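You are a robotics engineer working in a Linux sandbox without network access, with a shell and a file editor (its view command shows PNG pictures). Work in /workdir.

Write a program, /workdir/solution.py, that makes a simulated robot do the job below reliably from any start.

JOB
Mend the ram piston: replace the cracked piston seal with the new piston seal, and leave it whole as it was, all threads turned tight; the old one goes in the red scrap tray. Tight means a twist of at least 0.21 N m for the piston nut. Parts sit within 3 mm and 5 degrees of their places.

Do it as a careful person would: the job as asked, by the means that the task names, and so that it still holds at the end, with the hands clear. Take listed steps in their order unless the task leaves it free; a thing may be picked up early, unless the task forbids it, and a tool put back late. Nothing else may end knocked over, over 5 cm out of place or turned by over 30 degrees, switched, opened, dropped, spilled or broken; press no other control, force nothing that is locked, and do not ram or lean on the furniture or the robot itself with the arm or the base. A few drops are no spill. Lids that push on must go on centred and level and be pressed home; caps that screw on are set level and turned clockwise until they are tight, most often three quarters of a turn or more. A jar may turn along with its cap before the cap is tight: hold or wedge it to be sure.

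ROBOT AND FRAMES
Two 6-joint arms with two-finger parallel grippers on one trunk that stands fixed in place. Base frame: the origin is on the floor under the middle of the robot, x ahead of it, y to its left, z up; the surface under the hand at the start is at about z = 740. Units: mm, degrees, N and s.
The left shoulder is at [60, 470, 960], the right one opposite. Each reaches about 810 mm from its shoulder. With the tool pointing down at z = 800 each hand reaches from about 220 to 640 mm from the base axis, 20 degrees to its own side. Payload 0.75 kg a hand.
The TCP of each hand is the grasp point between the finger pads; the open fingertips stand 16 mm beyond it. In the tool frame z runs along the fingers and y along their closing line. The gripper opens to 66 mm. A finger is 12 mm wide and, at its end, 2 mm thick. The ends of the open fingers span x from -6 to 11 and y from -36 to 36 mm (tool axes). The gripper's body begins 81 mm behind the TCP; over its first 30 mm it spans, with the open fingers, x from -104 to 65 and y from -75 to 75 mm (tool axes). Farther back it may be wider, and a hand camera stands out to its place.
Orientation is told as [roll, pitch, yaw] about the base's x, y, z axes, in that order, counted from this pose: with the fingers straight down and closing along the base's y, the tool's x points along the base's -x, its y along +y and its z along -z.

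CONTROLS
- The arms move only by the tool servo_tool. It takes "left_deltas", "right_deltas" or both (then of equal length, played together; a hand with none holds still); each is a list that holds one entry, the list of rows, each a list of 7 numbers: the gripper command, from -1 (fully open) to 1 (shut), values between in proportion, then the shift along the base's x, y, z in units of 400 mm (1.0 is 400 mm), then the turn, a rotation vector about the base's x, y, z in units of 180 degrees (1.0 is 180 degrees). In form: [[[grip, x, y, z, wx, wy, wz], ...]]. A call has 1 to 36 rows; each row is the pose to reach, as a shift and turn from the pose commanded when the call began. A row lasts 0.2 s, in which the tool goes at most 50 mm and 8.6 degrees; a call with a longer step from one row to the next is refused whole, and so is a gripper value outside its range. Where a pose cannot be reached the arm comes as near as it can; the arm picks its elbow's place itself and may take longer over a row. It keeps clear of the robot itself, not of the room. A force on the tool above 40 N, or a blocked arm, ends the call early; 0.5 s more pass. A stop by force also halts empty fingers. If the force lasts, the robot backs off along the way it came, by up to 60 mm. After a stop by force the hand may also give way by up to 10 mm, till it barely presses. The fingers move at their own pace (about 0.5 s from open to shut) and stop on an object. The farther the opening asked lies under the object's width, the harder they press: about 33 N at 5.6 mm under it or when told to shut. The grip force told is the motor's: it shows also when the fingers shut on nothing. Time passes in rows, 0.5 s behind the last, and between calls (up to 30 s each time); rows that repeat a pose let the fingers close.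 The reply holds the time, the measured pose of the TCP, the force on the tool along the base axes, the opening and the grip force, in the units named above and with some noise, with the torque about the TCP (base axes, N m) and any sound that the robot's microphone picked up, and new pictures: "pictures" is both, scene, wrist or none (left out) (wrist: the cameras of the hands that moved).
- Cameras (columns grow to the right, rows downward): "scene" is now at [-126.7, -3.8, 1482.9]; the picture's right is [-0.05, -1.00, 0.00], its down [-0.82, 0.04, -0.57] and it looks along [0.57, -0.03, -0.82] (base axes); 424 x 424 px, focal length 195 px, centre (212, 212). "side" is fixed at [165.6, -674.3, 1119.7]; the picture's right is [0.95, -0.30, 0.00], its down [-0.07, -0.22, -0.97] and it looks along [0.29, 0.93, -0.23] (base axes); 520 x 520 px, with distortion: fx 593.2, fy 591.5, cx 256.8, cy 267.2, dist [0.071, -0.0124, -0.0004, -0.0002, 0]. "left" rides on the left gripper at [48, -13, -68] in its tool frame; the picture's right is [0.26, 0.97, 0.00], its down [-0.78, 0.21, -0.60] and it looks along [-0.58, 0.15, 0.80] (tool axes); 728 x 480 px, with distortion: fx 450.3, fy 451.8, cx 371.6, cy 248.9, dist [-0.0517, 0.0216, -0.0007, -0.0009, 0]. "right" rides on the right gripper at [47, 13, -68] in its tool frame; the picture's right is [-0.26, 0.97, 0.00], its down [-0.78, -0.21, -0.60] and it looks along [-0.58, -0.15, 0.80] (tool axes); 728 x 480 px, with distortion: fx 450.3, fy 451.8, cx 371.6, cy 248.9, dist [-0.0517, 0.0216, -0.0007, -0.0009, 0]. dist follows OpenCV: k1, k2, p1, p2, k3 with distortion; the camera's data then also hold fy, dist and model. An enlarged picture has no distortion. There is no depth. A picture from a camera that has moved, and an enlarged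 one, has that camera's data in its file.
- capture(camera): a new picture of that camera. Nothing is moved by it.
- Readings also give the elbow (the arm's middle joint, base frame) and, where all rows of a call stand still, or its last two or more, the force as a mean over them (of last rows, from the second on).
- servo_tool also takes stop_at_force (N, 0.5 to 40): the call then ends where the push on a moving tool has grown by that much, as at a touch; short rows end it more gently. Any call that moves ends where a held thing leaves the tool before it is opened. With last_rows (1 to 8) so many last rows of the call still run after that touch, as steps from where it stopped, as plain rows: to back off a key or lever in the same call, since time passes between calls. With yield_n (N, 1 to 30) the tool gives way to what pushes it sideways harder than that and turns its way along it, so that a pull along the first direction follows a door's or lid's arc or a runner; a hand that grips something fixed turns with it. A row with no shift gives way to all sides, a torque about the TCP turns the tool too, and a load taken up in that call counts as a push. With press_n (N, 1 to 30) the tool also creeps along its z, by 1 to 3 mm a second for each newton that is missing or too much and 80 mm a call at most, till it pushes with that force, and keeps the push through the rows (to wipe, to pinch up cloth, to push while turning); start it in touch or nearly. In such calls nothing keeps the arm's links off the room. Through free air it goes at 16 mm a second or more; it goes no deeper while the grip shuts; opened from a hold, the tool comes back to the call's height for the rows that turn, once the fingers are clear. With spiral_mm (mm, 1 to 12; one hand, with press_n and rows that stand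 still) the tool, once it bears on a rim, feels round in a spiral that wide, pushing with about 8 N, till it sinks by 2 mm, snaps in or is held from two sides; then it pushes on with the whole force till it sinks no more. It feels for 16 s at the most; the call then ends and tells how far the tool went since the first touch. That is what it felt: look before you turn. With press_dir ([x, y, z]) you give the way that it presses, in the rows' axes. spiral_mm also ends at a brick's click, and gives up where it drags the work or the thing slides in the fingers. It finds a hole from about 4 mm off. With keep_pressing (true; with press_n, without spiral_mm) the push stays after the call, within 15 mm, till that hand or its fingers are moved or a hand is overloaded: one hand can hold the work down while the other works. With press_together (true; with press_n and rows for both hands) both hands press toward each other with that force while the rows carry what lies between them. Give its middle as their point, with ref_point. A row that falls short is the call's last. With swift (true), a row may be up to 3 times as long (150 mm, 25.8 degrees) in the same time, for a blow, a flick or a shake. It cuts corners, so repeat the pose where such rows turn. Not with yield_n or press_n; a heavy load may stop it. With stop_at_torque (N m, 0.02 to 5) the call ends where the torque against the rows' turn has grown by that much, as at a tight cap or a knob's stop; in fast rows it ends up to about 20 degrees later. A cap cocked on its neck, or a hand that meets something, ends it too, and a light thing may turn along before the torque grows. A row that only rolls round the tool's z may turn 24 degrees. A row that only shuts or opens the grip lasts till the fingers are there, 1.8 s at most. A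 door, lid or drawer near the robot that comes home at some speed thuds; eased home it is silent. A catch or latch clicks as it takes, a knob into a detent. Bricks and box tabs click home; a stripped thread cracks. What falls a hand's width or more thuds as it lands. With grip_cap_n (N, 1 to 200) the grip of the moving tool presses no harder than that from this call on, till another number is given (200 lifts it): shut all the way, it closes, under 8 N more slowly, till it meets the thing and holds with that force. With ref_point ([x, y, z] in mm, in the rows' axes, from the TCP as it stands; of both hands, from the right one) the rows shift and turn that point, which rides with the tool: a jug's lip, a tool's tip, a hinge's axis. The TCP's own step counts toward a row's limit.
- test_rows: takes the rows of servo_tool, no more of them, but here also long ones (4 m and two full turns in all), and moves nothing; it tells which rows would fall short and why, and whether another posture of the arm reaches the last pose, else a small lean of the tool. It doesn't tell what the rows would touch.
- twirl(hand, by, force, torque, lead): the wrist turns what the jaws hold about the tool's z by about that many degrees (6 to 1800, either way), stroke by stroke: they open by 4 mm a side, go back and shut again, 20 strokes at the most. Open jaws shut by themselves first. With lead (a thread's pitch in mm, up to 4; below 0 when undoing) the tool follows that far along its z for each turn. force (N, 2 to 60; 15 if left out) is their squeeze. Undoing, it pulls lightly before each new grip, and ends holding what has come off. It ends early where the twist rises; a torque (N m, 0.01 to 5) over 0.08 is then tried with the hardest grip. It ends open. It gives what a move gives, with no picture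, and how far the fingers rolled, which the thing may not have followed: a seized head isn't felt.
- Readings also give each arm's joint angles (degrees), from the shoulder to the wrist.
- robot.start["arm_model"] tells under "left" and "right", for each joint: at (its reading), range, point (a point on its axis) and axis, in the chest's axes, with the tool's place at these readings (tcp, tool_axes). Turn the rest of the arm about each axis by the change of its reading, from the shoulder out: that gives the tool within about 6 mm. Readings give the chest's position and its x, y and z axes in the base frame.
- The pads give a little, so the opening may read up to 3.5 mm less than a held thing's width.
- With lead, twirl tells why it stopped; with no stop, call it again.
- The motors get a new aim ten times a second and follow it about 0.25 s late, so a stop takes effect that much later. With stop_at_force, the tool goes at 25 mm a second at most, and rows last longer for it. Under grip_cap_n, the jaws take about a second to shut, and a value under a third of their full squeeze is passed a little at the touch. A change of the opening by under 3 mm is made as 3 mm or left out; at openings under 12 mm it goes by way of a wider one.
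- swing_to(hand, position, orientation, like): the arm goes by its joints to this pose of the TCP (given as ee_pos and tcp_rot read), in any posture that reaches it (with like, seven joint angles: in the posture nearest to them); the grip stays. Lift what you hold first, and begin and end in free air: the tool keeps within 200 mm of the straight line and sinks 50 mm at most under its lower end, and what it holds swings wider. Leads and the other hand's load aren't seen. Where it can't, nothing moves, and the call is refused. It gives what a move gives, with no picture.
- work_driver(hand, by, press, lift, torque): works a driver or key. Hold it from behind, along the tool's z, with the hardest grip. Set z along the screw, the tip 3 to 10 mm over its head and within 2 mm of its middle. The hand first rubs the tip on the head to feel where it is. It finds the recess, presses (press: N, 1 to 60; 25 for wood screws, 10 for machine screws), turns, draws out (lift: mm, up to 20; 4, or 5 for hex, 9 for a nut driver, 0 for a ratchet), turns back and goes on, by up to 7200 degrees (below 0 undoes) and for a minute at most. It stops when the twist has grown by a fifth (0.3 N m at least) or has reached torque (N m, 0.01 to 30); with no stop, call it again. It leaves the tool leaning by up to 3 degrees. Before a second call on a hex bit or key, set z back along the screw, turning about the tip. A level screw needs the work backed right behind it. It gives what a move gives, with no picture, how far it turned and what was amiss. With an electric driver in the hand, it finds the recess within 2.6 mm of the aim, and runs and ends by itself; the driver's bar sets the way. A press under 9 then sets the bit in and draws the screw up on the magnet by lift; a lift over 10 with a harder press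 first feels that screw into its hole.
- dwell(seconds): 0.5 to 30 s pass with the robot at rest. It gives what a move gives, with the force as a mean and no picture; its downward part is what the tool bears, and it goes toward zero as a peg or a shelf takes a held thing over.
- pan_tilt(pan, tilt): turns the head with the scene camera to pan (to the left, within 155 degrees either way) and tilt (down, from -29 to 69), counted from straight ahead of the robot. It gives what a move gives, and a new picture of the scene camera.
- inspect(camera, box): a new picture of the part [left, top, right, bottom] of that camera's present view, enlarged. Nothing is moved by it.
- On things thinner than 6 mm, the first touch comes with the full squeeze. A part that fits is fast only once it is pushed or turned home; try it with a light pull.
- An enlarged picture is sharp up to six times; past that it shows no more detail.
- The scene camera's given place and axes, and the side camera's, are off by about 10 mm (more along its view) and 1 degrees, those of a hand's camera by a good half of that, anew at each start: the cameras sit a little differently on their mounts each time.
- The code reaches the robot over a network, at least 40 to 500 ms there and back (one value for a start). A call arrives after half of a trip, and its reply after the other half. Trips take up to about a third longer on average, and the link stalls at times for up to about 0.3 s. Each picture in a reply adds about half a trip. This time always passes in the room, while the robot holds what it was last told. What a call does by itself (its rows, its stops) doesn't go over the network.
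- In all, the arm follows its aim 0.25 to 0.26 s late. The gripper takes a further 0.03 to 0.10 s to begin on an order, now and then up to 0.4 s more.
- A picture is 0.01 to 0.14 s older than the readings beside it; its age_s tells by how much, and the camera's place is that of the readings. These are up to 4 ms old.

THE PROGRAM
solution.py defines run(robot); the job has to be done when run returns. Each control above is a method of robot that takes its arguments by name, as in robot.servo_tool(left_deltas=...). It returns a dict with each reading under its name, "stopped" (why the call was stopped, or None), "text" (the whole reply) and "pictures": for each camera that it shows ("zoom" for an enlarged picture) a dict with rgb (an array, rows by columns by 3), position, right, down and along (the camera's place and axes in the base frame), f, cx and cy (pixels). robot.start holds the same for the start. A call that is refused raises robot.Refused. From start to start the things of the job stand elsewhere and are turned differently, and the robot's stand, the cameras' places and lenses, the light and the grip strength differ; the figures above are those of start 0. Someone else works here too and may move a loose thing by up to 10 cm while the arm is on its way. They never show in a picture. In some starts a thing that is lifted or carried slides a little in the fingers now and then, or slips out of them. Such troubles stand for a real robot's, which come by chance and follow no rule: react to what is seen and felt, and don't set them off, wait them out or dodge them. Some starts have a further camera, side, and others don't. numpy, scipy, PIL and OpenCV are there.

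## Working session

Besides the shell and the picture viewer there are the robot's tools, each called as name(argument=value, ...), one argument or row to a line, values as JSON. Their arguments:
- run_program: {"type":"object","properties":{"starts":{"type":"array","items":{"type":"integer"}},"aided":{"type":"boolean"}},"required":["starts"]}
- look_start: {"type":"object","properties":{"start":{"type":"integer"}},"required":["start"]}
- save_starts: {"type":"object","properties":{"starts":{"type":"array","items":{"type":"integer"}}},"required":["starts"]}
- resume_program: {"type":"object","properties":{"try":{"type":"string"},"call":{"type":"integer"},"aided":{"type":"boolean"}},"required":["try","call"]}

Start 0 reads:
time_s: 0.0
left_ee_pos: [324.8, 264.8, 1107.6]
left_tcp_rot: [0.7, 0.9, -0.1]
left_ft_force: [0.8, -0.3, -0.4]
left_torque: [-0.04, 0.03, 0.04]
left_width: 66.0
left_finger_force: 0.1
left_joint angles: [37.8, -3.3, 0.0, 84.8, 0.0, 99.7, 37.7]
left_elbow: [92.9, 443.8, 1263.0]
right_ee_pos: [287.4, -18.9, 1064.3]
right_tcp_rot: [-1.2, 0.6, 0.5]
right_ft_force: [0.2, 0.1, -0.2]
right_torque: [0.05, -0.04, -0.01]
right_width: 66.0
right_finger_force: 0.1
right_joint angles: [63.3, 36.6, 0.0, 34.1, 0.0, 110.6, 62.7]
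right_elbow: [161.9, -268.1, 1165.0]
chest position: [0.1, 0.0, 960.1]
chest axes: [[1.0, 0.0, 0.0], [0.0, 1.0, 0.0], [0.0, 0.0, 1.0]]
head pan, tilt: [-2.8, 55.3]
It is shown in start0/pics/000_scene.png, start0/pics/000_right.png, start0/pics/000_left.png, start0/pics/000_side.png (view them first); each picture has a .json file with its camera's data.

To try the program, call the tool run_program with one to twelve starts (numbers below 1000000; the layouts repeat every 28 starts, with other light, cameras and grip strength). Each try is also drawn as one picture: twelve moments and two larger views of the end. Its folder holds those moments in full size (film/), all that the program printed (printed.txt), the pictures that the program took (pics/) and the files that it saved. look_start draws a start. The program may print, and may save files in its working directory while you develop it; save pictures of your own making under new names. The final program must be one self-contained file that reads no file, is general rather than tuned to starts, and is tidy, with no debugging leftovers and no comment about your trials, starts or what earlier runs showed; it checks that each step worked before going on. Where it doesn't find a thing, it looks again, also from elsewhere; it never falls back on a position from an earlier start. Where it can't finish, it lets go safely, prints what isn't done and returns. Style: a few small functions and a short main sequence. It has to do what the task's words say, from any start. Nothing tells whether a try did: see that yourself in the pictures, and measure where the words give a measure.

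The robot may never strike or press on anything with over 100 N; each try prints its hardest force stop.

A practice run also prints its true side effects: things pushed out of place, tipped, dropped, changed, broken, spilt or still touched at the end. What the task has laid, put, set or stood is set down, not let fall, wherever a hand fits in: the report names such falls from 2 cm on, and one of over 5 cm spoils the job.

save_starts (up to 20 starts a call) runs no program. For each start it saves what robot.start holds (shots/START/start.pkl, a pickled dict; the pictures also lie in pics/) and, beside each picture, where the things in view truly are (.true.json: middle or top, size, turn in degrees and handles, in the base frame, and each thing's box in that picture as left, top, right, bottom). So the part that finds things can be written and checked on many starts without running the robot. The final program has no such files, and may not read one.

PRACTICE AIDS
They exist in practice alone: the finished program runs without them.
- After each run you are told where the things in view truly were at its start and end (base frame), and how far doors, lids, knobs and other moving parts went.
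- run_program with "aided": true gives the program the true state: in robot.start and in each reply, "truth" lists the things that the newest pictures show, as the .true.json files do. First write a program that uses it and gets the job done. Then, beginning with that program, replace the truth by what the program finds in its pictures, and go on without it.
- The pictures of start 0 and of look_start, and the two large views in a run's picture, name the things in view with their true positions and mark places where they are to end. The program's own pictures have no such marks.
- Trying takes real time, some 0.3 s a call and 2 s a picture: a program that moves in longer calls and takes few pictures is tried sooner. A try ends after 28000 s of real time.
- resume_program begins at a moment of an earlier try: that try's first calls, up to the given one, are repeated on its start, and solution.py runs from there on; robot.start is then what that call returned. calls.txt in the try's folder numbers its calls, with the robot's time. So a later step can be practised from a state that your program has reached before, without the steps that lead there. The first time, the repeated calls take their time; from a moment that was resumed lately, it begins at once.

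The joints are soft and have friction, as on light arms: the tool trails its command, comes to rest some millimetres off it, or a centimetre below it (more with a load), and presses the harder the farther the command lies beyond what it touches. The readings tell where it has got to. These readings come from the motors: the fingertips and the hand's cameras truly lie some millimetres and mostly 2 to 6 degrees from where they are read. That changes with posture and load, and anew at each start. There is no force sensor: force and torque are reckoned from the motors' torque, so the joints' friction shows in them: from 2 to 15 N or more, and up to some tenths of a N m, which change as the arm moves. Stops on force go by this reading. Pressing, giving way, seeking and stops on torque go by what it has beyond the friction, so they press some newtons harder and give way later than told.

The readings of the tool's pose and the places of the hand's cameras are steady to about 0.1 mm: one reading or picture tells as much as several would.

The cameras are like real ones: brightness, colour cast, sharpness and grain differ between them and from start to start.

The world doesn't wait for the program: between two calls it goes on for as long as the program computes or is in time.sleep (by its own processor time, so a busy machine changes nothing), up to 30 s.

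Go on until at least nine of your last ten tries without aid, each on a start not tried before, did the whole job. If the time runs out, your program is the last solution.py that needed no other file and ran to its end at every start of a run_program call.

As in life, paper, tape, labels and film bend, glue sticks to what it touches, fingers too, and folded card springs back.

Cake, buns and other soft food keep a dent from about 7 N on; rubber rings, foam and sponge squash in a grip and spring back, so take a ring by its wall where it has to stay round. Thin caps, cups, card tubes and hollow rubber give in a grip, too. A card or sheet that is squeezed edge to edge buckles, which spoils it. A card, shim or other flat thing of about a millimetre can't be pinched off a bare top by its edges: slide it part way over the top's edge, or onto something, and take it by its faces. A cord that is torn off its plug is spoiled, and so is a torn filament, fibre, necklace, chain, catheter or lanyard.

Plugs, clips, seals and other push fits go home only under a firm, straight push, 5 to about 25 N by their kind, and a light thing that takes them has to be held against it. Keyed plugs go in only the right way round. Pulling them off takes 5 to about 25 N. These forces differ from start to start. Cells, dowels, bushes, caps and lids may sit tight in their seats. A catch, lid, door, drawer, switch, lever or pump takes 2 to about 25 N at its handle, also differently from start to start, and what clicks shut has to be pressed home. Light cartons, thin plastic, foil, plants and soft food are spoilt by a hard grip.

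```bash
cd /workdir; ls -laR . | head -50; for f in start0/pics/*.json; do echo $f; cat $f; echo; done; nproc; free -g; python3 --version
```

```text
.:
total 16
drwxr-xr-x  4 agent agent 4096 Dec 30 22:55 .
drwxr-xr-x 22 root  root  4096 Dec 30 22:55 ..
drwxr-xr-x  2 agent agent 4096 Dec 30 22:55 pics
drwxr-xr-x  3 agent agent 4096 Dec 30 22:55 start0

./pics:
total 8
drwxr-xr-x 2 agent agent 4096 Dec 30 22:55 .
drwxr-xr-x 4 agent agent 4096 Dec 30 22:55 ..

./start0:
total 12
drwxr-xr-x 3 agent agent 4096 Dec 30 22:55 .
drwxr-xr-x 4 agent agent 4096 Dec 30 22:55 ..
drwxr-xr-x 2 agent agent 4096 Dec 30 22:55 pics

./start0/pics:
total 1428
drwxr-xr-x 2 agent agent   4096 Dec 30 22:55 .
drwxr-xr-x 3 agent agent   4096 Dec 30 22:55 ..
-rw-r--r-- 1 agent agent    275 Jan  1  1970 000_left.json
-rw-r--r-- 1 agent agent 412991 Jan  1  1970 000_left.png
-rw-r--r-- 1 agent agent    276 Jan  1  1970 000_right.json
-rw-r--r-- 1 agent agent 417418 Jan  1  1970 000_right.png
-rw-r--r-- 1 agent agent    197 Jan  1  1970 000_scene.json
-rw-r--r-- 1 agent agent 247177 Jan  1  1970 000_scene.png
-rw-r--r-- 1 agent agent    276 Jan  1  1970 000_side.json
-rw-r--r-- 1 agent agent 353294 Jan  1  1970 000_side.png
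start0/pics/000_left.json
{"position": [278.8, 251.1, 1175.6], "right": [-0.2542, 0.967, 0.0146], "down": [0.7844, 0.1973, 0.5881], "along": [0.5658, 0.1609, -0.8087], "f": 450.3, "cx": 371.6, "cy": 248.9, "fy": 451.8, "dist": [-0.0517, 0.0216, -0.0007, -0.0009, 0], "model": "radial", "age_s": 0.023}
start0/pics/000_right.json
{"position": [240.1, -4.7, 1132.1], "right": [0.248, 0.9685, -0.0245], "down": [0.7828, -0.1854, 0.5939], "along": [0.5706, -0.1666, -0.8042], "f": 450.3, "cx": 371.6, "cy": 248.9, "fy": 451.8, "dist": [-0.0517, 0.0216, -0.0007, -0.0009, 0], "model": "radial", "age_s": 0.028}
start0/pics/000_scene.json
{"position": [-126.7, -3.8, 1482.9], "right": [-0.0482, -0.9988, 0.0], "down": [-0.8208, 0.0396, -0.5698], "along": [0.5692, -0.0275, -0.8218], "f": 195.1, "cx": 212.0, "cy": 212.0, "age_s": 0.023}
start0/pics/000_side.json
{"position": [165.6, -674.3, 1119.7], "right": [0.9535, -0.3015, 0.0], "down": [-0.0697, -0.2203, -0.9729], "along": [0.2934, 0.9276, -0.2311], "f": 593.2, "cx": 256.8, "cy": 267.2, "fy": 591.5, "dist": [0.071, -0.0124, -0.0004, -0.0002, 0], "model": "radial", "age_s": 0.022}
2
               total        used        free      shared  buff/cache   available
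Mem:               3           0           3           0           0           3
Swap:              0           0           0
Python 3.13.15
```

View /workdir/start0/pics/000_scene.png

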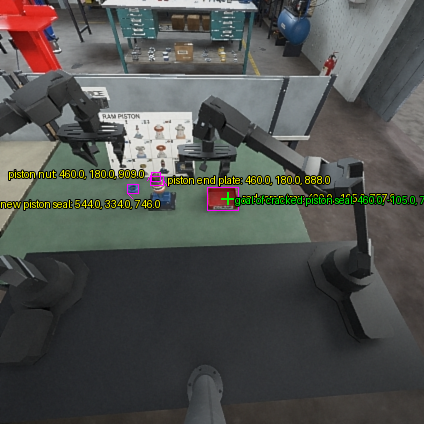

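View /workdir/start0/pics/000_right.png

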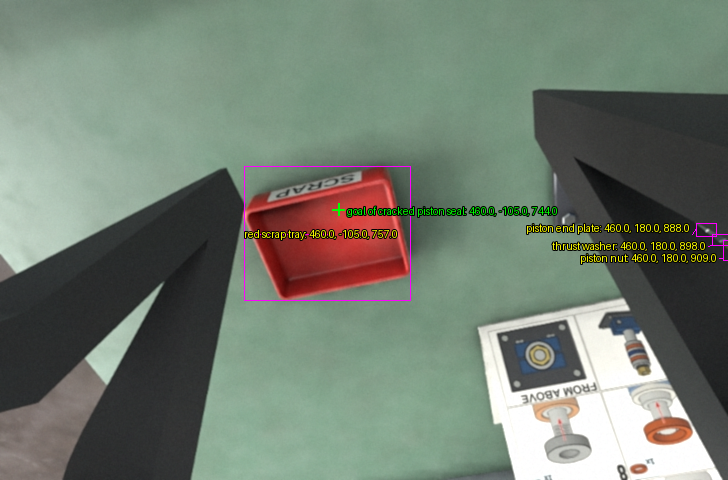

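View /workdir/start0/pics/000_left.png

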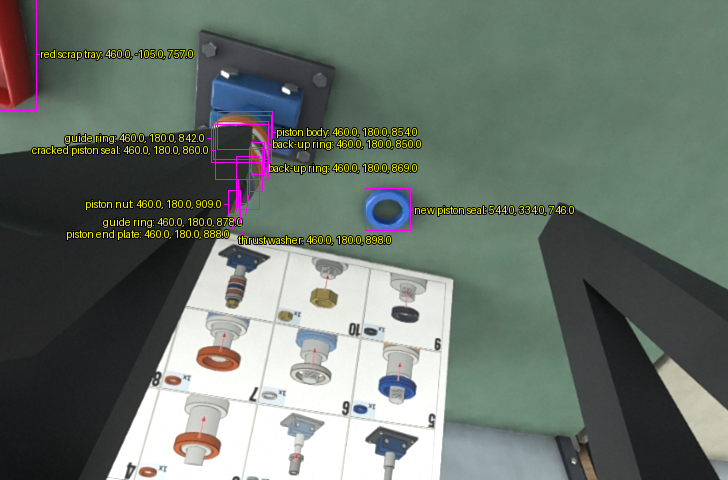

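View /workdir/start0/pics/000_side.png

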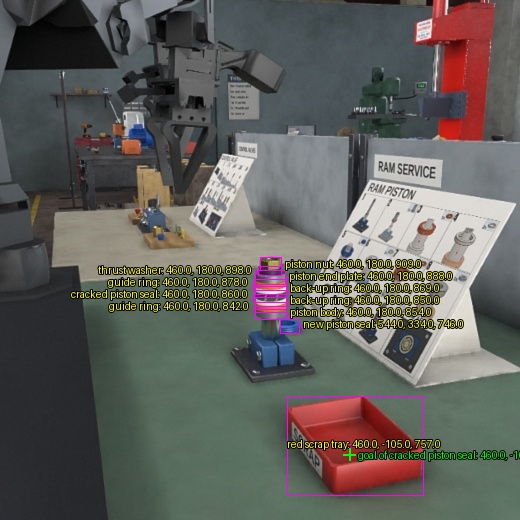

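save_starts(
  starts=[0,1,2,3,4,5,6,7,8,9,10,11,12,13,14,15,16,17,18,19],
)

```text
shots/0: start.pkl, pics/000_scene.true.json, pics/000_right.true.json, pics/000_left.true.json, pics/000_side.true.json
shots/1: start.pkl, pics/000_scene.true.json, pics/000_right.true.json, pics/000_left.true.json, pics/000_side.true.json
shots/2: start.pkl, pics/000_scene.true.json, pics/000_right.true.json, pics/000_left.true.json, pics/000_side.true.json
shots/3: start.pkl, pics/000_scene.true.json, pics/000_right.true.json, pics/000_left.true.json, pics/000_side.true.json
shots/4: start.pkl, pics/000_scene.true.json, pics/000_right.true.json, pics/000_left.true.json, pics/000_side.true.json
shots/5: start.pkl, pics/000_scene.true.json, pics/000_right.true.json, pics/000_left.true.json, pics/000_side.true.json
shots/6: start.pkl, pics/000_scene.true.json, pics/000_right.true.json, pics/000_left.true.json, pics/000_side.true.json
shots/7: start.pkl, pics/000_scene.true.json, pics/000_right.true.json, pics/000_left.true.json, pics/000_side.true.json
shots/8: start.pkl, pics/000_scene.true.json, pics/000_right.true.json, pics/000_left.true.json, pics/000_side.true.json
shots/9: start.pkl, pics/000_scene.true.json, pics/000_right.true.json, pics/000_left.true.json, pics/000_side.true.json
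shots/10: start.pkl, pics/000_scene.true.json, pics/000_right.true.json, pics/000_left.true.json, pics/000_side.true.json
shots/11: start.pkl, pics/000_scene.true.json, pics/000_right.true.json, pics/000_left.true.json, pics/000_side.true.json
shots/12: start.pkl, pics/000_scene.true.json, pics/000_right.true.json, pics/000_left.true.json, pics/000_side.true.json
shots/13: start.pkl, pics/000_scene.true.json, pics/000_right.true.json, pics/000_left.true.json, pics/000_side.true.json
shots/14: start.pkl, pics/000_scene.true.json, pics/000_right.true.json, pics/000_left.true.json, pics/000_side.true.json
shots/15: start.pkl, pics/000_scene.true.json, pics/000_right.true.json, pics/000_left.true.json, pics/000_side.true.json
shots/16: start.pkl, pics/000_scene.true.json, pics/000_right.true.json, pics/000_left.true.json, pics/000_side.true.json
shots/17: start.pkl, pics/000_scene.true.json, pics/000_right.true.json, pics/000_left.true.json, pics/000_side.true.json
shots/18: start.pkl, pics/000_scene.true.json, pics/000_right.true.json, pics/000_left.true.json, pics/000_side.true.json
shots/19: start.pkl, pics/000_scene.true.json, pics/000_right.true.json, pics/000_left.true.json, pics/000_side.true.json
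```

look_start(
  start=1,
)

```text
time_s: 0.0
left_ee_pos: [255.2, 332.4, 1176.8]
left_tcp_rot: [0.5, 0.8, 0.0]
left_ft_force: [0.7, 0.2, -0.2]
left_torque: [0.05, 0.04, 0.03]
left_width: 65.9
left_finger_force: 0.2
left_joint angles: [35.2, -17.9, 0.0, 85.8, 0.1, 113.1, 35.1]
left_elbow: [30.9, 491.1, 1264.0]
right_ee_pos: [394.4, -469.1, 1034.0]
right_tcp_rot: [0.1, 1.2, -0.1]
right_ft_force: [-0.4, 0.3, -0.9]
right_torque: [0.01, -0.06, -0.03]
right_width: 65.9
right_finger_force: 0.0
right_joint angles: [0.1, -3.7, 0.0, 99.3, 0.1, 85.5, 0.2]
right_elbow: [100.1, -470.0, 1262.9]
chest position: [-0.2, -0.0, 960.1]
chest axes: [[1.0, 0.0, 0.0], [0.0, 1.0, 0.0], [0.0, 0.0, 1.0]]
head pan, tilt: [20.0, 40.3]
pictures: runs/002_start1/pics/000_scene.png, runs/002_start1/pics/000_right.png, runs/002_start1/pics/000_left.png, runs/002_start1/pics/000_side.png
```

```bash
cd /workdir; cat shots/0/pics/000_side.true.json; echo; python3 -c "
import pickle
d=pickle.load(open('shots/0/start.pkl','rb'))
for k,v in d.items():
    if k=='pictures':
        for c,p in v.items(): print(c,{a:(b if a!='rgb' else b.shape) for a,b in p.items()})
    else: print(k,':',v)
"
```

```text
{"time_s": 0.0, "things": [{"name": "piston body", "centre": [460.0, 180.0, 854.0], "size": [48.0, 48.0, 58.0], "yaw": -90.0, "tilt": 0, "foot_top_z": [825.0, 883.0], "box": [255, 309, 286, 319]}, {"name": "guide ring", "centre": [460.0, 180.0, 842.0], "size": [50.0, 50.0, 10.0], "yaw": -90.0, "tilt": 0, "foot_top_z": [837.0, 847.0], "box": [255, 302, 286, 312]}, {"name": "back-up ring", "centre": [460.0, 180.0, 850.0], "size": [49.0, 49.0, 7.0], "yaw": -90.0, "tilt": 0, "foot_top_z": [847.0, 854.0], "box": [255, 297, 286, 306]}, {"name": "new piston seal", "centre": [544.0, 334.0, 746.0], "size": [51.0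, 51.0, 12.0], "yaw": -79.0, "tilt": 0, "foot_top_z": [740.0, 752.0], "box": [280, 319, 299, 333]}, {"name": "back-up ring", "centre": [460.0, 180.0, 869.0], "size": [49.0, 49.0, 7.0], "yaw": -90.0, "tilt": 0, "foot_top_z": [866.0, 873.0], "box": [255, 286, 286, 294]}, {"name": "guide ring", "centre": [460.0, 180.0, 878.0], "size": [50.0, 50.0, 10.0], "yaw": -90.0, "tilt": 0, "foot_top_z": [873.0, 883.0], "box": [254, 279, 286, 290]}, {"name": "piston end plate", "centre": [460.0, 180.0, 888.0], "size": [48.0, 48.0, 12.0], "yaw": -90.0, "tilt": 0, "foot_top_z": [882.0, 894.0], "box": [255, 270, 285, 284]}, {"name": "thrust washer", "centre": [460.0, 180.0, 898.0], "size": [36.0, 36.0, 8.0], "yaw": -90.0, "tilt": 0, "foot_top_z": [894.0, 902.0], "box": [258, 266, 281, 275]}, {"name": "piston nut", "centre": [460.0, 180.0, 909.0], "size": [30.0, 35.0, 14.0], "yaw": -90.0, "tilt": 0, "foot_top_z": [902.0, 916.0], "box": [260, 257, 281, 270]}, {"name": "cracked piston seal", "centre": [460.0, 180.0, 860.0], "size": [51.0, 51.0, 12.0], "yaw": -90.0, "tilt": 0, "foot_top_z": [854.0, 866.0], "box": [254, 290, 286, 302]}, {"name": "scrap", "top": [460.0, -105.0, 744.0], "size": [132.0, 102.0], "yaw": -90.0}, {"name": "red scrap tray", "centre": [460.0, -105.0, 757.0], "size": [140.0, 110.0, 35.0], "yaw": -90.0, "tilt": 0, "foot_top_z": [740.0, 775.0], "box": [287, 396, 423, 495]}]}
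stopped : None
text : time_s: 0.0
left_ee_pos: [324.8, 264.8, 1107.6]
left_tcp_rot: [0.7, 0.9, -0.1]
left_ft_force: [0.8, -0.3, -0.4]
left_torque: [-0.04, 0.03, 0.04]
left_width: 66.0
left_finger_force: 0.1
left_joint angles: [37.8, -3.3, 0.0, 84.8, 0.0, 99.7, 37.7]
left_elbow: [92.9, 443.8, 1263.0]
right_ee_pos: [287.4, -18.9, 1064.3]
right_tcp_rot: [-1.2, 0.6, 0.5]
right_ft_force: [0.2, 0.1, -0.2]
right_torque: [0.05, -0.04, -0.01]
right_width: 66.0
right_finger_force: 0.1
right_joint angles: [63.3, 36.6, 0.0, 34.1, 0.0, 110.6, 62.7]
right_elbow: [161.9, -268.1, 1165.0]
chest position: [0.1, 0.0, 960.1]
chest axes: [[1.0, 0.0, 0.0], [0.0, 1.0, 0.0], [0.0, 0.0, 1.0]]
head pan, tilt: [-2.8, 55.3]
time_s : 0.0
left_ee_pos : [324.8, 264.8, 1107.6]
left_tcp_rot : [0.7, 0.9, -0.1]
left_ft_force : [0.8, -0.3, -0.4]
left_torque : [-0.04, 0.03, 0.04]
left_width : 66.0
left_finger_force : 0.1
left_joint angles : [37.8, -3.3, 0.0, 84.8, 0.0, 99.7, 37.7]
left_elbow : [92.9, 443.8, 1263.0]
right_ee_pos : [287.4, -18.9, 1064.3]
right_tcp_rot : [-1.2, 0.6, 0.5]
right_ft_force : [0.2, 0.1, -0.2]
right_torque : [0.05, -0.04, -0.01]
right_width : 66.0
right_finger_force : 0.1
right_joint angles : [63.3, 36.6, 0.0, 34.1, 0.0, 110.6, 62.7]
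right_elbow : [161.9, -268.1, 1165.0]
chest position : [0.1, 0.0, 960.1]
chest axes : [[1.0, 0.0, 0.0], [0.0, 1.0, 0.0], [0.0, 0.0, 1.0]]
head pan, tilt : [-2.8, 55.3]
scene {'position': array([-126.7,   -3.8, 1482.9]), 'right': array([-0.0482, -0.9988,  0.    ]), 'down': array([-0.8208,  0.0396, -0.5698]), 'along': array([ 0.5692, -0.0275, -0.8218]), 'f': 195.1, 'cx': 212.0, 'cy': 212.0, 'age_s': 0.023, 'rgb': (424, 424, 3)}
right {'position': array([ 240.1,   -4.7, 1132.1]), 'right': array([ 0.248 ,  0.9685, -0.0245]), 'down': array([ 0.7828, -0.1854,  0.5939]), 'along': array([ 0.5706, -0.1666, -0.8042]), 'f': 450.3, 'cx': 371.6, 'cy': 248.9, 'fy': 451.8, 'dist': array([-0.0517,  0.0216, -0.0007, -0.0009,  0.    ]), 'model': 'radial', 'age_s': 0.028, 'rgb': (480, 728, 3)}
left {'position': array([ 278.8,  251.1, 1175.6]), 'right': array([-0.2542,  0.967 ,  0.0146]), 'down': array([0.7844, 0.1973, 0.5881]), 'along': array([ 0.5658,  0.1609, -0.8087]), 'f': 450.3, 'cx': 371.6, 'cy': 248.9, 'fy': 451.8, 'dist': array([-0.0517,  0.0216, -0.0007, -0.0009,  0.    ]), 'model': 'radial', 'age_s': 0.023, 'rgb': (480, 728, 3)}
side {'position': array([ 165.6, -674.3, 1119.7]), 'right': array([ 0.9535, -0.3015,  0.    ]), 'down': array([-0.0697, -0.2203, -0.9729]), 'along': array([ 0.2934,  0.9276, -0.2311]), 'f': 593.2, 'cx': 256.8, 'cy': 267.2, 'fy': 591.5, 'dist': array([ 0.071 , -0.0124, -0.0004, -0.0002,  0.    ]), 'model': 'radial', 'age_s': 0.022, 'rgb': (520, 520, 3)}
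arm_model : {'left': {'at': [37.84, -3.26, 0.01, 84.75, -0.02, 99.69, 37.73], 'range': [[-175.0, 175.0], [-104.0, 70.0], [0.0, 0.0], [2.0, 178.0], [-175.0, 175.0], [-105.0, 126.0], [-175.0, 175.0]], 'point': [[60.0, 470.0, -48.1], [60.0, 470.0, 0.0], [60.0, 470.0, 0.0], [93.5, 444.0, 302.9], [249.7, 322.7, 332.5], [327.8, 262.0, 347.3], [326.1, 263.4, 242.6]], 'axis': [[0.0, 0.0, -1.0], [0.6134, 0.7898, 0.0], [0.0, 0.0, 0.0], [0.6134, 0.7898, 0.0], [-0.7811, 0.6067, -0.148], [0.6134, 0.7898, 0.0004], [0.016, -0.0129, 0.9998]], 'slides': [False, False, False, False, False, False, False], 'tcp': [324.7, 264.6, 147.6], 'tool_axes': [[-0.9999, 0.001, 0.0152], [0.0012, 0.9999, 0.0129], [-0.0152, 0.0129, -0.9998]]}, 'right': {'at': [63.26, 36.62, 0.0, 34.13, 0.04, 110.63, 62.74], 'range': [[-175.0, 175.0], [-104.0, 70.0], [0.0, 0.0], [2.0, 178.0], [-175.0, 175.0], [-105.0, 126.0], [-175.0, 175.0]], 'point': [[60.0, -470.0, -48.0], [60.0, -470.0, 0.0], [60.0, -470.0, 0.0], [162.0, -267.5, 205.3], [246.9, -98.9, 271.2], [289.4, -14.6, 304.2], [288.2, -16.8, 199.5]], 'axis': [[0.0, 0.0, 1.0], [-0.8931, 0.4499, 0.0], [0.0, 0.0, 0.0], [-0.8931, 0.4499, 0.0], [0.4247, 0.8431, 0.3298], [-0.8932, 0.4497, 0.0006], [-0.0114, -0.0212, -0.9997]], 'slides': [False, False, False, False, False, False, False], 'tcp': [287.2, -18.8, 104.5], 'tool_axes': [[-0.9999, -0.0084, 0.0108], [-0.0086, 0.9997, -0.0211], [-0.0106, -0.0212, -0.9997]]}}
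```

save_starts(
  starts=[20,21,22,23,24,25,26,27,28,29],
)

```text
shots/20: start.pkl, pics/000_scene.true.json, pics/000_right.true.json, pics/000_left.true.json, pics/000_side.true.json
shots/21: start.pkl, pics/000_scene.true.json, pics/000_right.true.json, pics/000_left.true.json, pics/000_side.true.json
shots/22: start.pkl, pics/000_scene.true.json, pics/000_right.true.json, pics/000_left.true.json, pics/000_side.true.json
shots/23: start.pkl, pics/000_scene.true.json, pics/000_right.true.json, pics/000_left.true.json, pics/000_side.true.json
shots/24: start.pkl, pics/000_scene.true.json, pics/000_right.true.json, pics/000_left.true.json, pics/000_side.true.json
shots/25: start.pkl, pics/000_scene.true.json, pics/000_right.true.json, pics/000_left.true.json, pics/000_side.true.json
shots/26: start.pkl, pics/000_scene.true.json, pics/000_right.true.json, pics/000_left.true.json, pics/000_side.true.json
shots/27: start.pkl, pics/000_scene.true.json, pics/000_right.true.json, pics/000_left.true.json, pics/000_side.true.json
shots/28: start.pkl, pics/000_scene.true.json, pics/000_right.true.json, pics/000_left.true.json, pics/000_side.true.json
shots/29: start.pkl, pics/000_scene.true.json, pics/000_right.true.json, pics/000_left.true.json, pics/000_side.true.json
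```

View /workdir/runs/002_start1/pics/000_side.png

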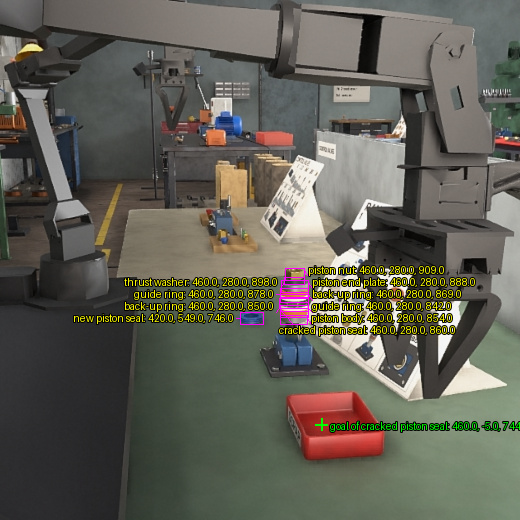

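View /workdir/runs/002_start1/pics/000_scene.png

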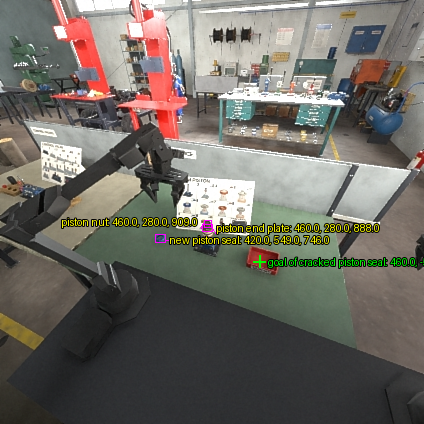

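```bash
cd /workdir; cat > tab.py <<'E'
import pickle,json,glob
for s in range(30):
    d=pickle.load(open(f'shots/{s}/start.pkl','rb'))
    th={}
    for f in glob.glob(f'shots/{s}/pics/*.true.json'):
        for t in json.load(open(f))['things']:
            c=t.get('centre',t.get('top'))
            th[(t['name'],c[2])]=t
    out=[]
    for (n,z),t in sorted(th.items(),key=lambda a:a[0][1]):
        if n in('piston nut','new piston seal','red scrap tray'): out.append(f"{n.split()[0]} {t['centre']} y{t['yaw']}")
    print(s,list(d['pictures']),out)
    print('    ',[(n[:6],z,t['size']) for (n,z),t in sorted(th.items(),key=lambda a:a[0][1]) if z>800] if s<4 else len(th), d['left_ee_pos'],d['right_ee_pos'],d['left_tcp_rot'],d['right_tcp_rot'],d['head pan, tilt'],d['chest position'])
E
python3 tab.py
```

```text
0 ['scene', 'right', 'left', 'side'] ['new [544.0, 334.0, 746.0] y-79.0', 'red [460.0, -105.0, 757.0] y-90.0', 'piston [460.0, 180.0, 909.0] y-90.0']
     [('guide ', 842.0, [50.0, 50.0, 10.0]), ('back-u', 850.0, [49.0, 49.0, 7.0]), ('piston', 854.0, [48.0, 48.0, 58.0]), ('cracke', 860.0, [51.0, 51.0, 12.0]), ('back-u', 869.0, [49.0, 49.0, 7.0]), ('guide ', 878.0, [50.0, 50.0, 10.0]), ('piston', 888.0, [48.0, 48.0, 12.0]), ('thrust', 898.0, [36.0, 36.0, 8.0]), ('piston', 909.0, [30.0, 35.0, 14.0])] [324.8, 264.8, 1107.6] [287.4, -18.9, 1064.3] [0.7, 0.9, -0.1] [-1.2, 0.6, 0.5] [-2.8, 55.3] [0.1, 0.0, 960.1]
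1 ['scene', 'right', 'left', 'side'] ['new [420.0, 549.0, 746.0] y-23.0', 'piston [460.0, 280.0, 909.0] y-90.0']
     [('guide ', 842.0, [50.0, 50.0, 10.0]), ('back-u', 850.0, [49.0, 49.0, 7.0]), ('piston', 854.0, [48.0, 48.0, 58.0]), ('cracke', 860.0, [51.0, 51.0, 12.0]), ('back-u', 869.0, [49.0, 49.0, 7.0]), ('guide ', 878.0, [50.0, 50.0, 10.0]), ('piston', 888.0, [48.0, 48.0, 12.0]), ('thrust', 898.0, [36.0, 36.0, 8.0]), ('piston', 909.0, [30.0, 35.0, 14.0])] [255.2, 332.4, 1176.8] [394.4, -469.1, 1034.0] [0.5, 0.8, 0.0] [0.1, 1.2, -0.1] [20.0, 40.3] [-0.2, -0.0, 960.1]
2 ['scene', 'right', 'left', 'side'] ['new [371.0, 366.0, 746.0] y138.0', 'red [460.0, -105.0, 757.0] y-90.0', 'piston [460.0, 180.0, 909.0] y-90.0']
     [('guide ', 842.0, [50.0, 50.0, 10.0]), ('back-u', 850.0, [49.0, 49.0, 7.0]), ('piston', 854.0, [48.0, 48.0, 58.0]), ('cracke', 860.0, [51.0, 51.0, 12.0]), ('back-u', 869.0, [49.0, 49.0, 7.0]), ('guide ', 878.0, [50.0, 50.0, 10.0]), ('piston', 888.0, [48.0, 48.0, 12.0]), ('thrust', 898.0, [36.0, 36.0, 8.0]), ('piston', 909.0, [30.0, 35.0, 14.0])] [333.2, 254.7, 1105.6] [282.8, -53.2, 1065.4] [0.8, 0.9, 0.0] [-1.1, 0.7, 0.4] [16.8, 53.6] [0.1, 0.0, 960.1]
3 ['scene', 'right', 'left', 'side'] ['new [355.0, 244.0, 746.0] y83.0', 'red [460.0, -105.0, 757.0] y-90.0', 'piston [460.0, 180.0, 909.0] y-90.0']
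     [('guide ', 842.0, [50.0, 50.0, 10.0]), ('back-u', 850.0, [49.0, 49.0, 7.0]), ('piston', 854.0, [48.0, 48.0, 58.0]), ('cracke', 860.0, [51.0, 51.0, 12.0]), ('back-u', 869.0, [49.0, 49.0, 7.0]), ('guide ', 878.0, [50.0, 50.0, 10.0]), ('piston', 888.0, [48.0, 48.0, 12.0]), ('thrust', 898.0, [36.0, 36.0, 8.0]), ('piston', 909.0, [30.0, 35.0, 14.0])] [377.8, 270.1, 1067.3] [287.4, -5.5, 1064.7] [0.6, 1.0, -0.1] [-1.2, 0.7, 0.5] [-6.4, 63.2] [0.2, -0.2, 960.2]
4 ['scene', 'right', 'left', 'side'] ['new [577.0, 110.0, 746.0] y-44.0', 'red [460.0, -105.0, 757.0] y-90.0', 'piston [460.0, 180.0, 909.0] y-90.0']
     12 [345.6, 300.9, 1124.8] [281.5, -60.3, 1065.7] [0.5, 0.9, -0.1] [-1.0, 0.6, 0.4] [-8.7, 59.2] [0.0, 0.0, 960.0]
5 ['scene', 'right', 'left', 'side'] ['new [533.0, 424.0, 746.0] y-80.0', 'piston [460.0, 280.0, 909.0] y-90.0']
     11 [381.6, 464.8, 1121.7] [394.6, -469.7, 1034.0] [0.1, 1.2, 0.1] [0.1, 1.1, -0.2] [3.7, 53.0] [-0.1, -0.2, 960.0]
6 ['scene', 'right', 'left', 'side'] ['new [521.0, 319.0, 746.0] y-73.0', 'red [460.0, -105.0, 757.0] y-90.0', 'piston [460.0, 180.0, 909.0] y-90.0']
     12 [356.7, 289.1, 1105.7] [287.0, -16.2, 1064.2] [0.6, 0.9, -0.1] [-1.2, 0.7, 0.5] [16.5, 38.8] [-0.2, -0.0, 959.9]
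7 ['scene', 'right', 'left', 'side'] ['new [327.0, 173.0, 746.0] y61.0', 'piston [460.0, 230.0, 909.0] y-90.0']
     11 [369.6, 410.3, 1102.4] [394.9, -470.8, 1034.2] [0.3, 1.0, -0.1] [-0.1, 1.1, 0.2] [-0.3, 42.0] [-0.1, -0.2, 959.8]
8 ['scene', 'right', 'left', 'side'] ['new [462.0, 336.0, 746.0] y-12.0', 'red [460.0, -155.0, 757.0] y-90.0', 'piston [460.0, 130.0, 909.0] y-90.0']
     13 [386.7, 269.1, 1066.6] [279.9, -71.2, 1104.5] [0.6, 1.1, -0.1] [-1.0, 0.7, 0.4] [-6.1, 49.3] [-0.1, 0.1, 960.0]
9 ['scene', 'right', 'left', 'side'] ['new [334.0, 351.0, 746.0] y20.0', 'red [460.0, -55.0, 757.0] y-90.0', 'piston [460.0, 230.0, 909.0] y-90.0']
     13 [427.3, 349.9, 1067.0] [287.6, -20.4, 1064.7] [0.4, 1.1, 0.0] [-1.2, 0.6, 0.3] [16.5, 47.9] [0.2, 0.1, 960.1]
10 ['scene', 'right', 'left', 'side'] ['new [495.0, 376.0, 746.0] y-133.0', 'red [460.0, -105.0, 757.0] y-90.0', 'piston [460.0, 180.0, 909.0] y-90.0']
     12 [382.5, 374.4, 1067.4] [281.6, -60.6, 1064.8] [0.4, 1.1, -0.1] [-1.1, 0.6, 0.3] [5.7, 42.4] [-0.1, 0.1, 960.1]
11 ['scene', 'right', 'left', 'side'] ['new [541.0, 287.0, 746.0] y-113.0', 'red [460.0, -105.0, 757.0] y-90.0', 'piston [460.0, 180.0, 909.0] y-90.0']
     12 [333.9, 252.5, 1111.7] [286.0, -32.0, 1064.6] [0.7, 0.9, -0.1] [-1.2, 0.7, 0.4] [8.9, 49.9] [0.0, 0.3, 960.2]
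12 ['scene', 'right', 'left', 'side'] ['new [413.0, 311.0, 746.0] y-79.0', 'red [460.0, -105.0, 757.0] y-90.0', 'piston [460.0, 180.0, 909.0] y-90.0']
     12 [276.7, 221.7, 1150.3] [287.5, -12.0, 1064.9] [0.8, 0.7, -0.1] [-1.2, 0.6, 0.5] [-3.4, 47.0] [0.0, 0.1, 960.0]
13 ['scene', 'right', 'left', 'side'] ['new [487.0, 287.0, 746.0] y113.0', 'red [460.0, -155.0, 757.0] y-90.0', 'piston [460.0, 130.0, 909.0] y-90.0']
     12 [307.9, 174.8, 1066.8] [280.0, -69.2, 1095.6] [0.9, 0.8, -0.2] [-1.1, 0.6, 0.3] [-6.5, 38.5] [0.0, -0.1, 960.1]
14 ['scene', 'right', 'left', 'side'] ['new [331.0, 178.0, 746.0] y26.0', 'red [460.0, -105.0, 757.0] y-90.0', 'piston [460.0, 180.0, 909.0] y-90.0']
     12 [340.0, 243.8, 1099.1] [282.2, -56.6, 1064.9] [0.7, 1.0, -0.2] [-1.1, 0.6, 0.3] [16.0, 46.2] [-0.1, -0.2, 960.0]
15 ['scene', 'right', 'left', 'side'] ['new [548.0, 442.0, 746.0] y-135.0', 'red [460.0, -105.0, 757.0] y-90.0', 'piston [460.0, 180.0, 909.0] y-90.0']
     12 [275.2, 224.5, 1154.4] [287.0, -19.2, 1064.3] [0.8, 0.7, 0.0] [-1.2, 0.7, 0.5] [13.5, 53.0] [-0.1, -0.1, 960.0]
16 ['scene', 'right', 'left', 'side'] ['new [301.0, 202.0, 746.0] y48.0', 'red [460.0, -105.0, 757.0] y-90.0', 'piston [460.0, 180.0, 909.0] y-90.0']
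     12 [309.8, 282.1, 1132.7] [286.3, -31.8, 1064.7] [0.6, 0.7, 0.0] [-1.2, 0.6, 0.5] [-1.2, 52.5] [-0.0, 0.1, 960.0]
17 ['scene', 'right', 'left', 'side'] ['new [501.0, 330.0, 746.0] y-4.0', 'red [460.0, -105.0, 757.0] y-90.0', 'piston [460.0, 180.0, 909.0] y-90.0']
     13 [392.3, 365.9, 1067.1] [282.1, -59.6, 1065.0] [0.4, 1.1, -0.1] [-1.1, 0.6, 0.4] [8.6, 55.1] [0.1, 0.2, 960.1]
18 ['scene', 'right', 'left', 'side'] ['new [397.0, 346.0, 746.0] y131.0', 'red [460.0, -105.0, 757.0] y-90.0', 'piston [460.0, 180.0, 909.0] y-90.0']
     13 [301.1, 291.9, 1163.5] [287.5, -6.9, 1064.5] [0.7, 0.8, 0.0] [-1.2, 0.6, 0.5] [2.6, 40.1] [0.0, 0.1, 959.8]
19 ['scene', 'right', 'left', 'side'] ['new [584.0, 423.0, 746.0] y-166.0', 'red [460.0, -105.0, 757.0] y-90.0', 'piston [460.0, 180.0, 909.0] y-90.0']
     12 [299.2, 293.6, 1128.5] [286.6, -24.7, 1064.4] [0.7, 0.8, -0.1] [-1.2, 0.7, 0.4] [7.6, 46.8] [-0.1, -0.1, 959.8]
20 ['scene', 'right', 'left', 'side'] ['new [573.0, 195.0, 746.0] y98.0', 'red [460.0, -155.0, 757.0] y-90.0', 'piston [460.0, 130.0, 909.0] y-90.0']
     12 [327.6, 259.9, 1110.8] [281.2, -62.2, 1065.1] [0.6, 0.9, -0.1] [-1.2, 0.7, 0.2] [-7.2, 46.2] [0.1, -0.1, 960.0]
21 ['scene', 'right', 'left', 'side'] ['new [522.0, 297.0, 746.0] y29.0', 'red [460.0, -105.0, 757.0] y-90.0', 'piston [460.0, 180.0, 909.0] y-90.0']
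     13 [395.1, 274.1, 1066.5] [287.1, -16.8, 1064.8] [0.5, 1.2, -0.1] [-1.1, 0.6, 0.4] [15.8, 45.4] [0.1, 0.1, 960.1]
22 ['scene', 'right', 'left', 'side'] ['new [342.0, 287.0, 746.0] y-158.0', 'red [460.0, -105.0, 757.0] y-90.0', 'piston [460.0, 180.0, 909.0] y-90.0']
     12 [272.7, 226.3, 1153.2] [283.4, -51.1, 1064.9] [0.8, 0.8, -0.2] [-1.2, 0.7, 0.4] [15.9, 56.4] [-0.0, -0.1, 960.0]
23 ['scene', 'right', 'left', 'side'] ['new [458.0, 355.0, 746.0] y130.0', 'red [460.0, -105.0, 757.0] y-90.0', 'piston [460.0, 180.0, 909.0] y-90.0']
     12 [330.3, 304.6, 1094.7] [283.8, -51.4, 1064.7] [0.6, 0.9, 0.0] [-1.2, 0.7, 0.3] [12.3, 52.2] [0.1, -0.0, 960.0]
24 ['scene', 'right', 'left', 'side'] ['new [526.0, 376.0, 746.0] y-17.0', 'red [460.0, -105.0, 757.0] y-90.0', 'piston [460.0, 180.0, 909.0] y-90.0']
     12 [314.2, 277.6, 1136.2] [281.5, -60.9, 1065.3] [0.7, 0.7, 0.0] [-1.1, 0.6, 0.3] [-0.2, 56.2] [-0.0, 0.0, 960.0]
25 ['scene', 'right', 'left', 'side'] ['new [418.0, 301.0, 746.0] y103.0', 'red [460.0, -105.0, 757.0] y-90.0', 'piston [460.0, 180.0, 909.0] y-90.0']
     12 [306.9, 285.0, 1095.1] [287.6, -10.1, 1064.6] [0.5, 0.8, -0.1] [-1.2, 0.6, 0.4] [5.2, 44.7] [0.1, 0.1, 960.1]
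26 ['scene', 'right', 'left', 'side'] ['new [531.0, 7.0, 746.0] y-136.0', 'red [460.0, -155.0, 757.0] y-90.0', 'piston [460.0, 130.0, 909.0] y-90.0']
     12 [308.4, 173.6, 1066.7] [285.1, -46.4, 1065.1] [0.9, 0.8, -0.2] [-1.2, 0.5, 0.3] [7.7, 53.8] [0.1, -0.0, 960.0]
27 ['scene', 'right', 'left', 'side'] ['new [370.0, 266.0, 746.0] y-18.0', 'red [460.0, -155.0, 757.0] y-90.0', 'piston [460.0, 130.0, 909.0] y-90.0']
     13 [342.4, 240.7, 1090.3] [285.6, -38.1, 1065.5] [0.7, 0.9, -0.1] [-1.1, 0.6, 0.4] [-1.6, 53.6] [-0.0, 0.0, 959.8]
28 ['scene', 'right', 'left', 'side'] ['new [544.0, 334.0, 746.0] y-79.0', 'red [460.0, -105.0, 757.0] y-90.0', 'piston [460.0, 180.0, 909.0] y-90.0']
     13 [416.8, 317.6, 1066.5] [287.2, -21.7, 1064.9] [0.6, 1.1, -0.1] [-1.1, 0.6, 0.4] [4.3, 39.9] [-0.2, -0.0, 959.9]
29 ['scene', 'right', 'left', 'side'] ['new [420.0, 549.0, 746.0] y-23.0', 'piston [460.0, 280.0, 909.0] y-90.0']
     12 [363.3, 417.1, 1137.2] [394.5, -468.9, 1034.0] [0.2, 1.0, 0.0] [0.1, 1.2, -0.1] [12.2, 59.9] [-0.1, -0.1, 960.0]
```

```bash
cd /workdir; cat > mont.py <<'E'
import pickle,sys,numpy as np
from PIL import Image,ImageDraw
cam=sys.argv[1]; ss=list(map(int,sys.argv[3:])); n=int(sys.argv[2])
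ims=[]
for s in ss:
    d=pickle.load(open(f'shots/{s}/start.pkl','rb'))
    im=Image.fromarray(d['pictures'][cam]['rgb']); ImageDraw.Draw(im).text((5,5),str(s),fill=(255,255,0)); ims.append(im)
w,h=ims[0].size
M=Image.new('RGB',(w*n,h*((len(ims)+n-1)//n)))
for i,im in enumerate(ims): M.paste(im,((i%n)*w,(i//n)*h))
M.save('pics/m_%s.png'%cam)
E
python3 mont.py scene 4 0 1 2 3 4 5 7 16 19 20 26 13; python3 mont.py left 2 2 3 4 8 20 26
python3 -c "
import pickle
from PIL import Image
d=pickle.load(open('shots/0/start.pkl','rb'))
Image.fromarray(d['pictures']['side']['rgb']).crop((200,150,520,420)).resize((1280,1080),Image.LANCZOS).save('pics/side0.png')
"
```

```text
(no output)
```

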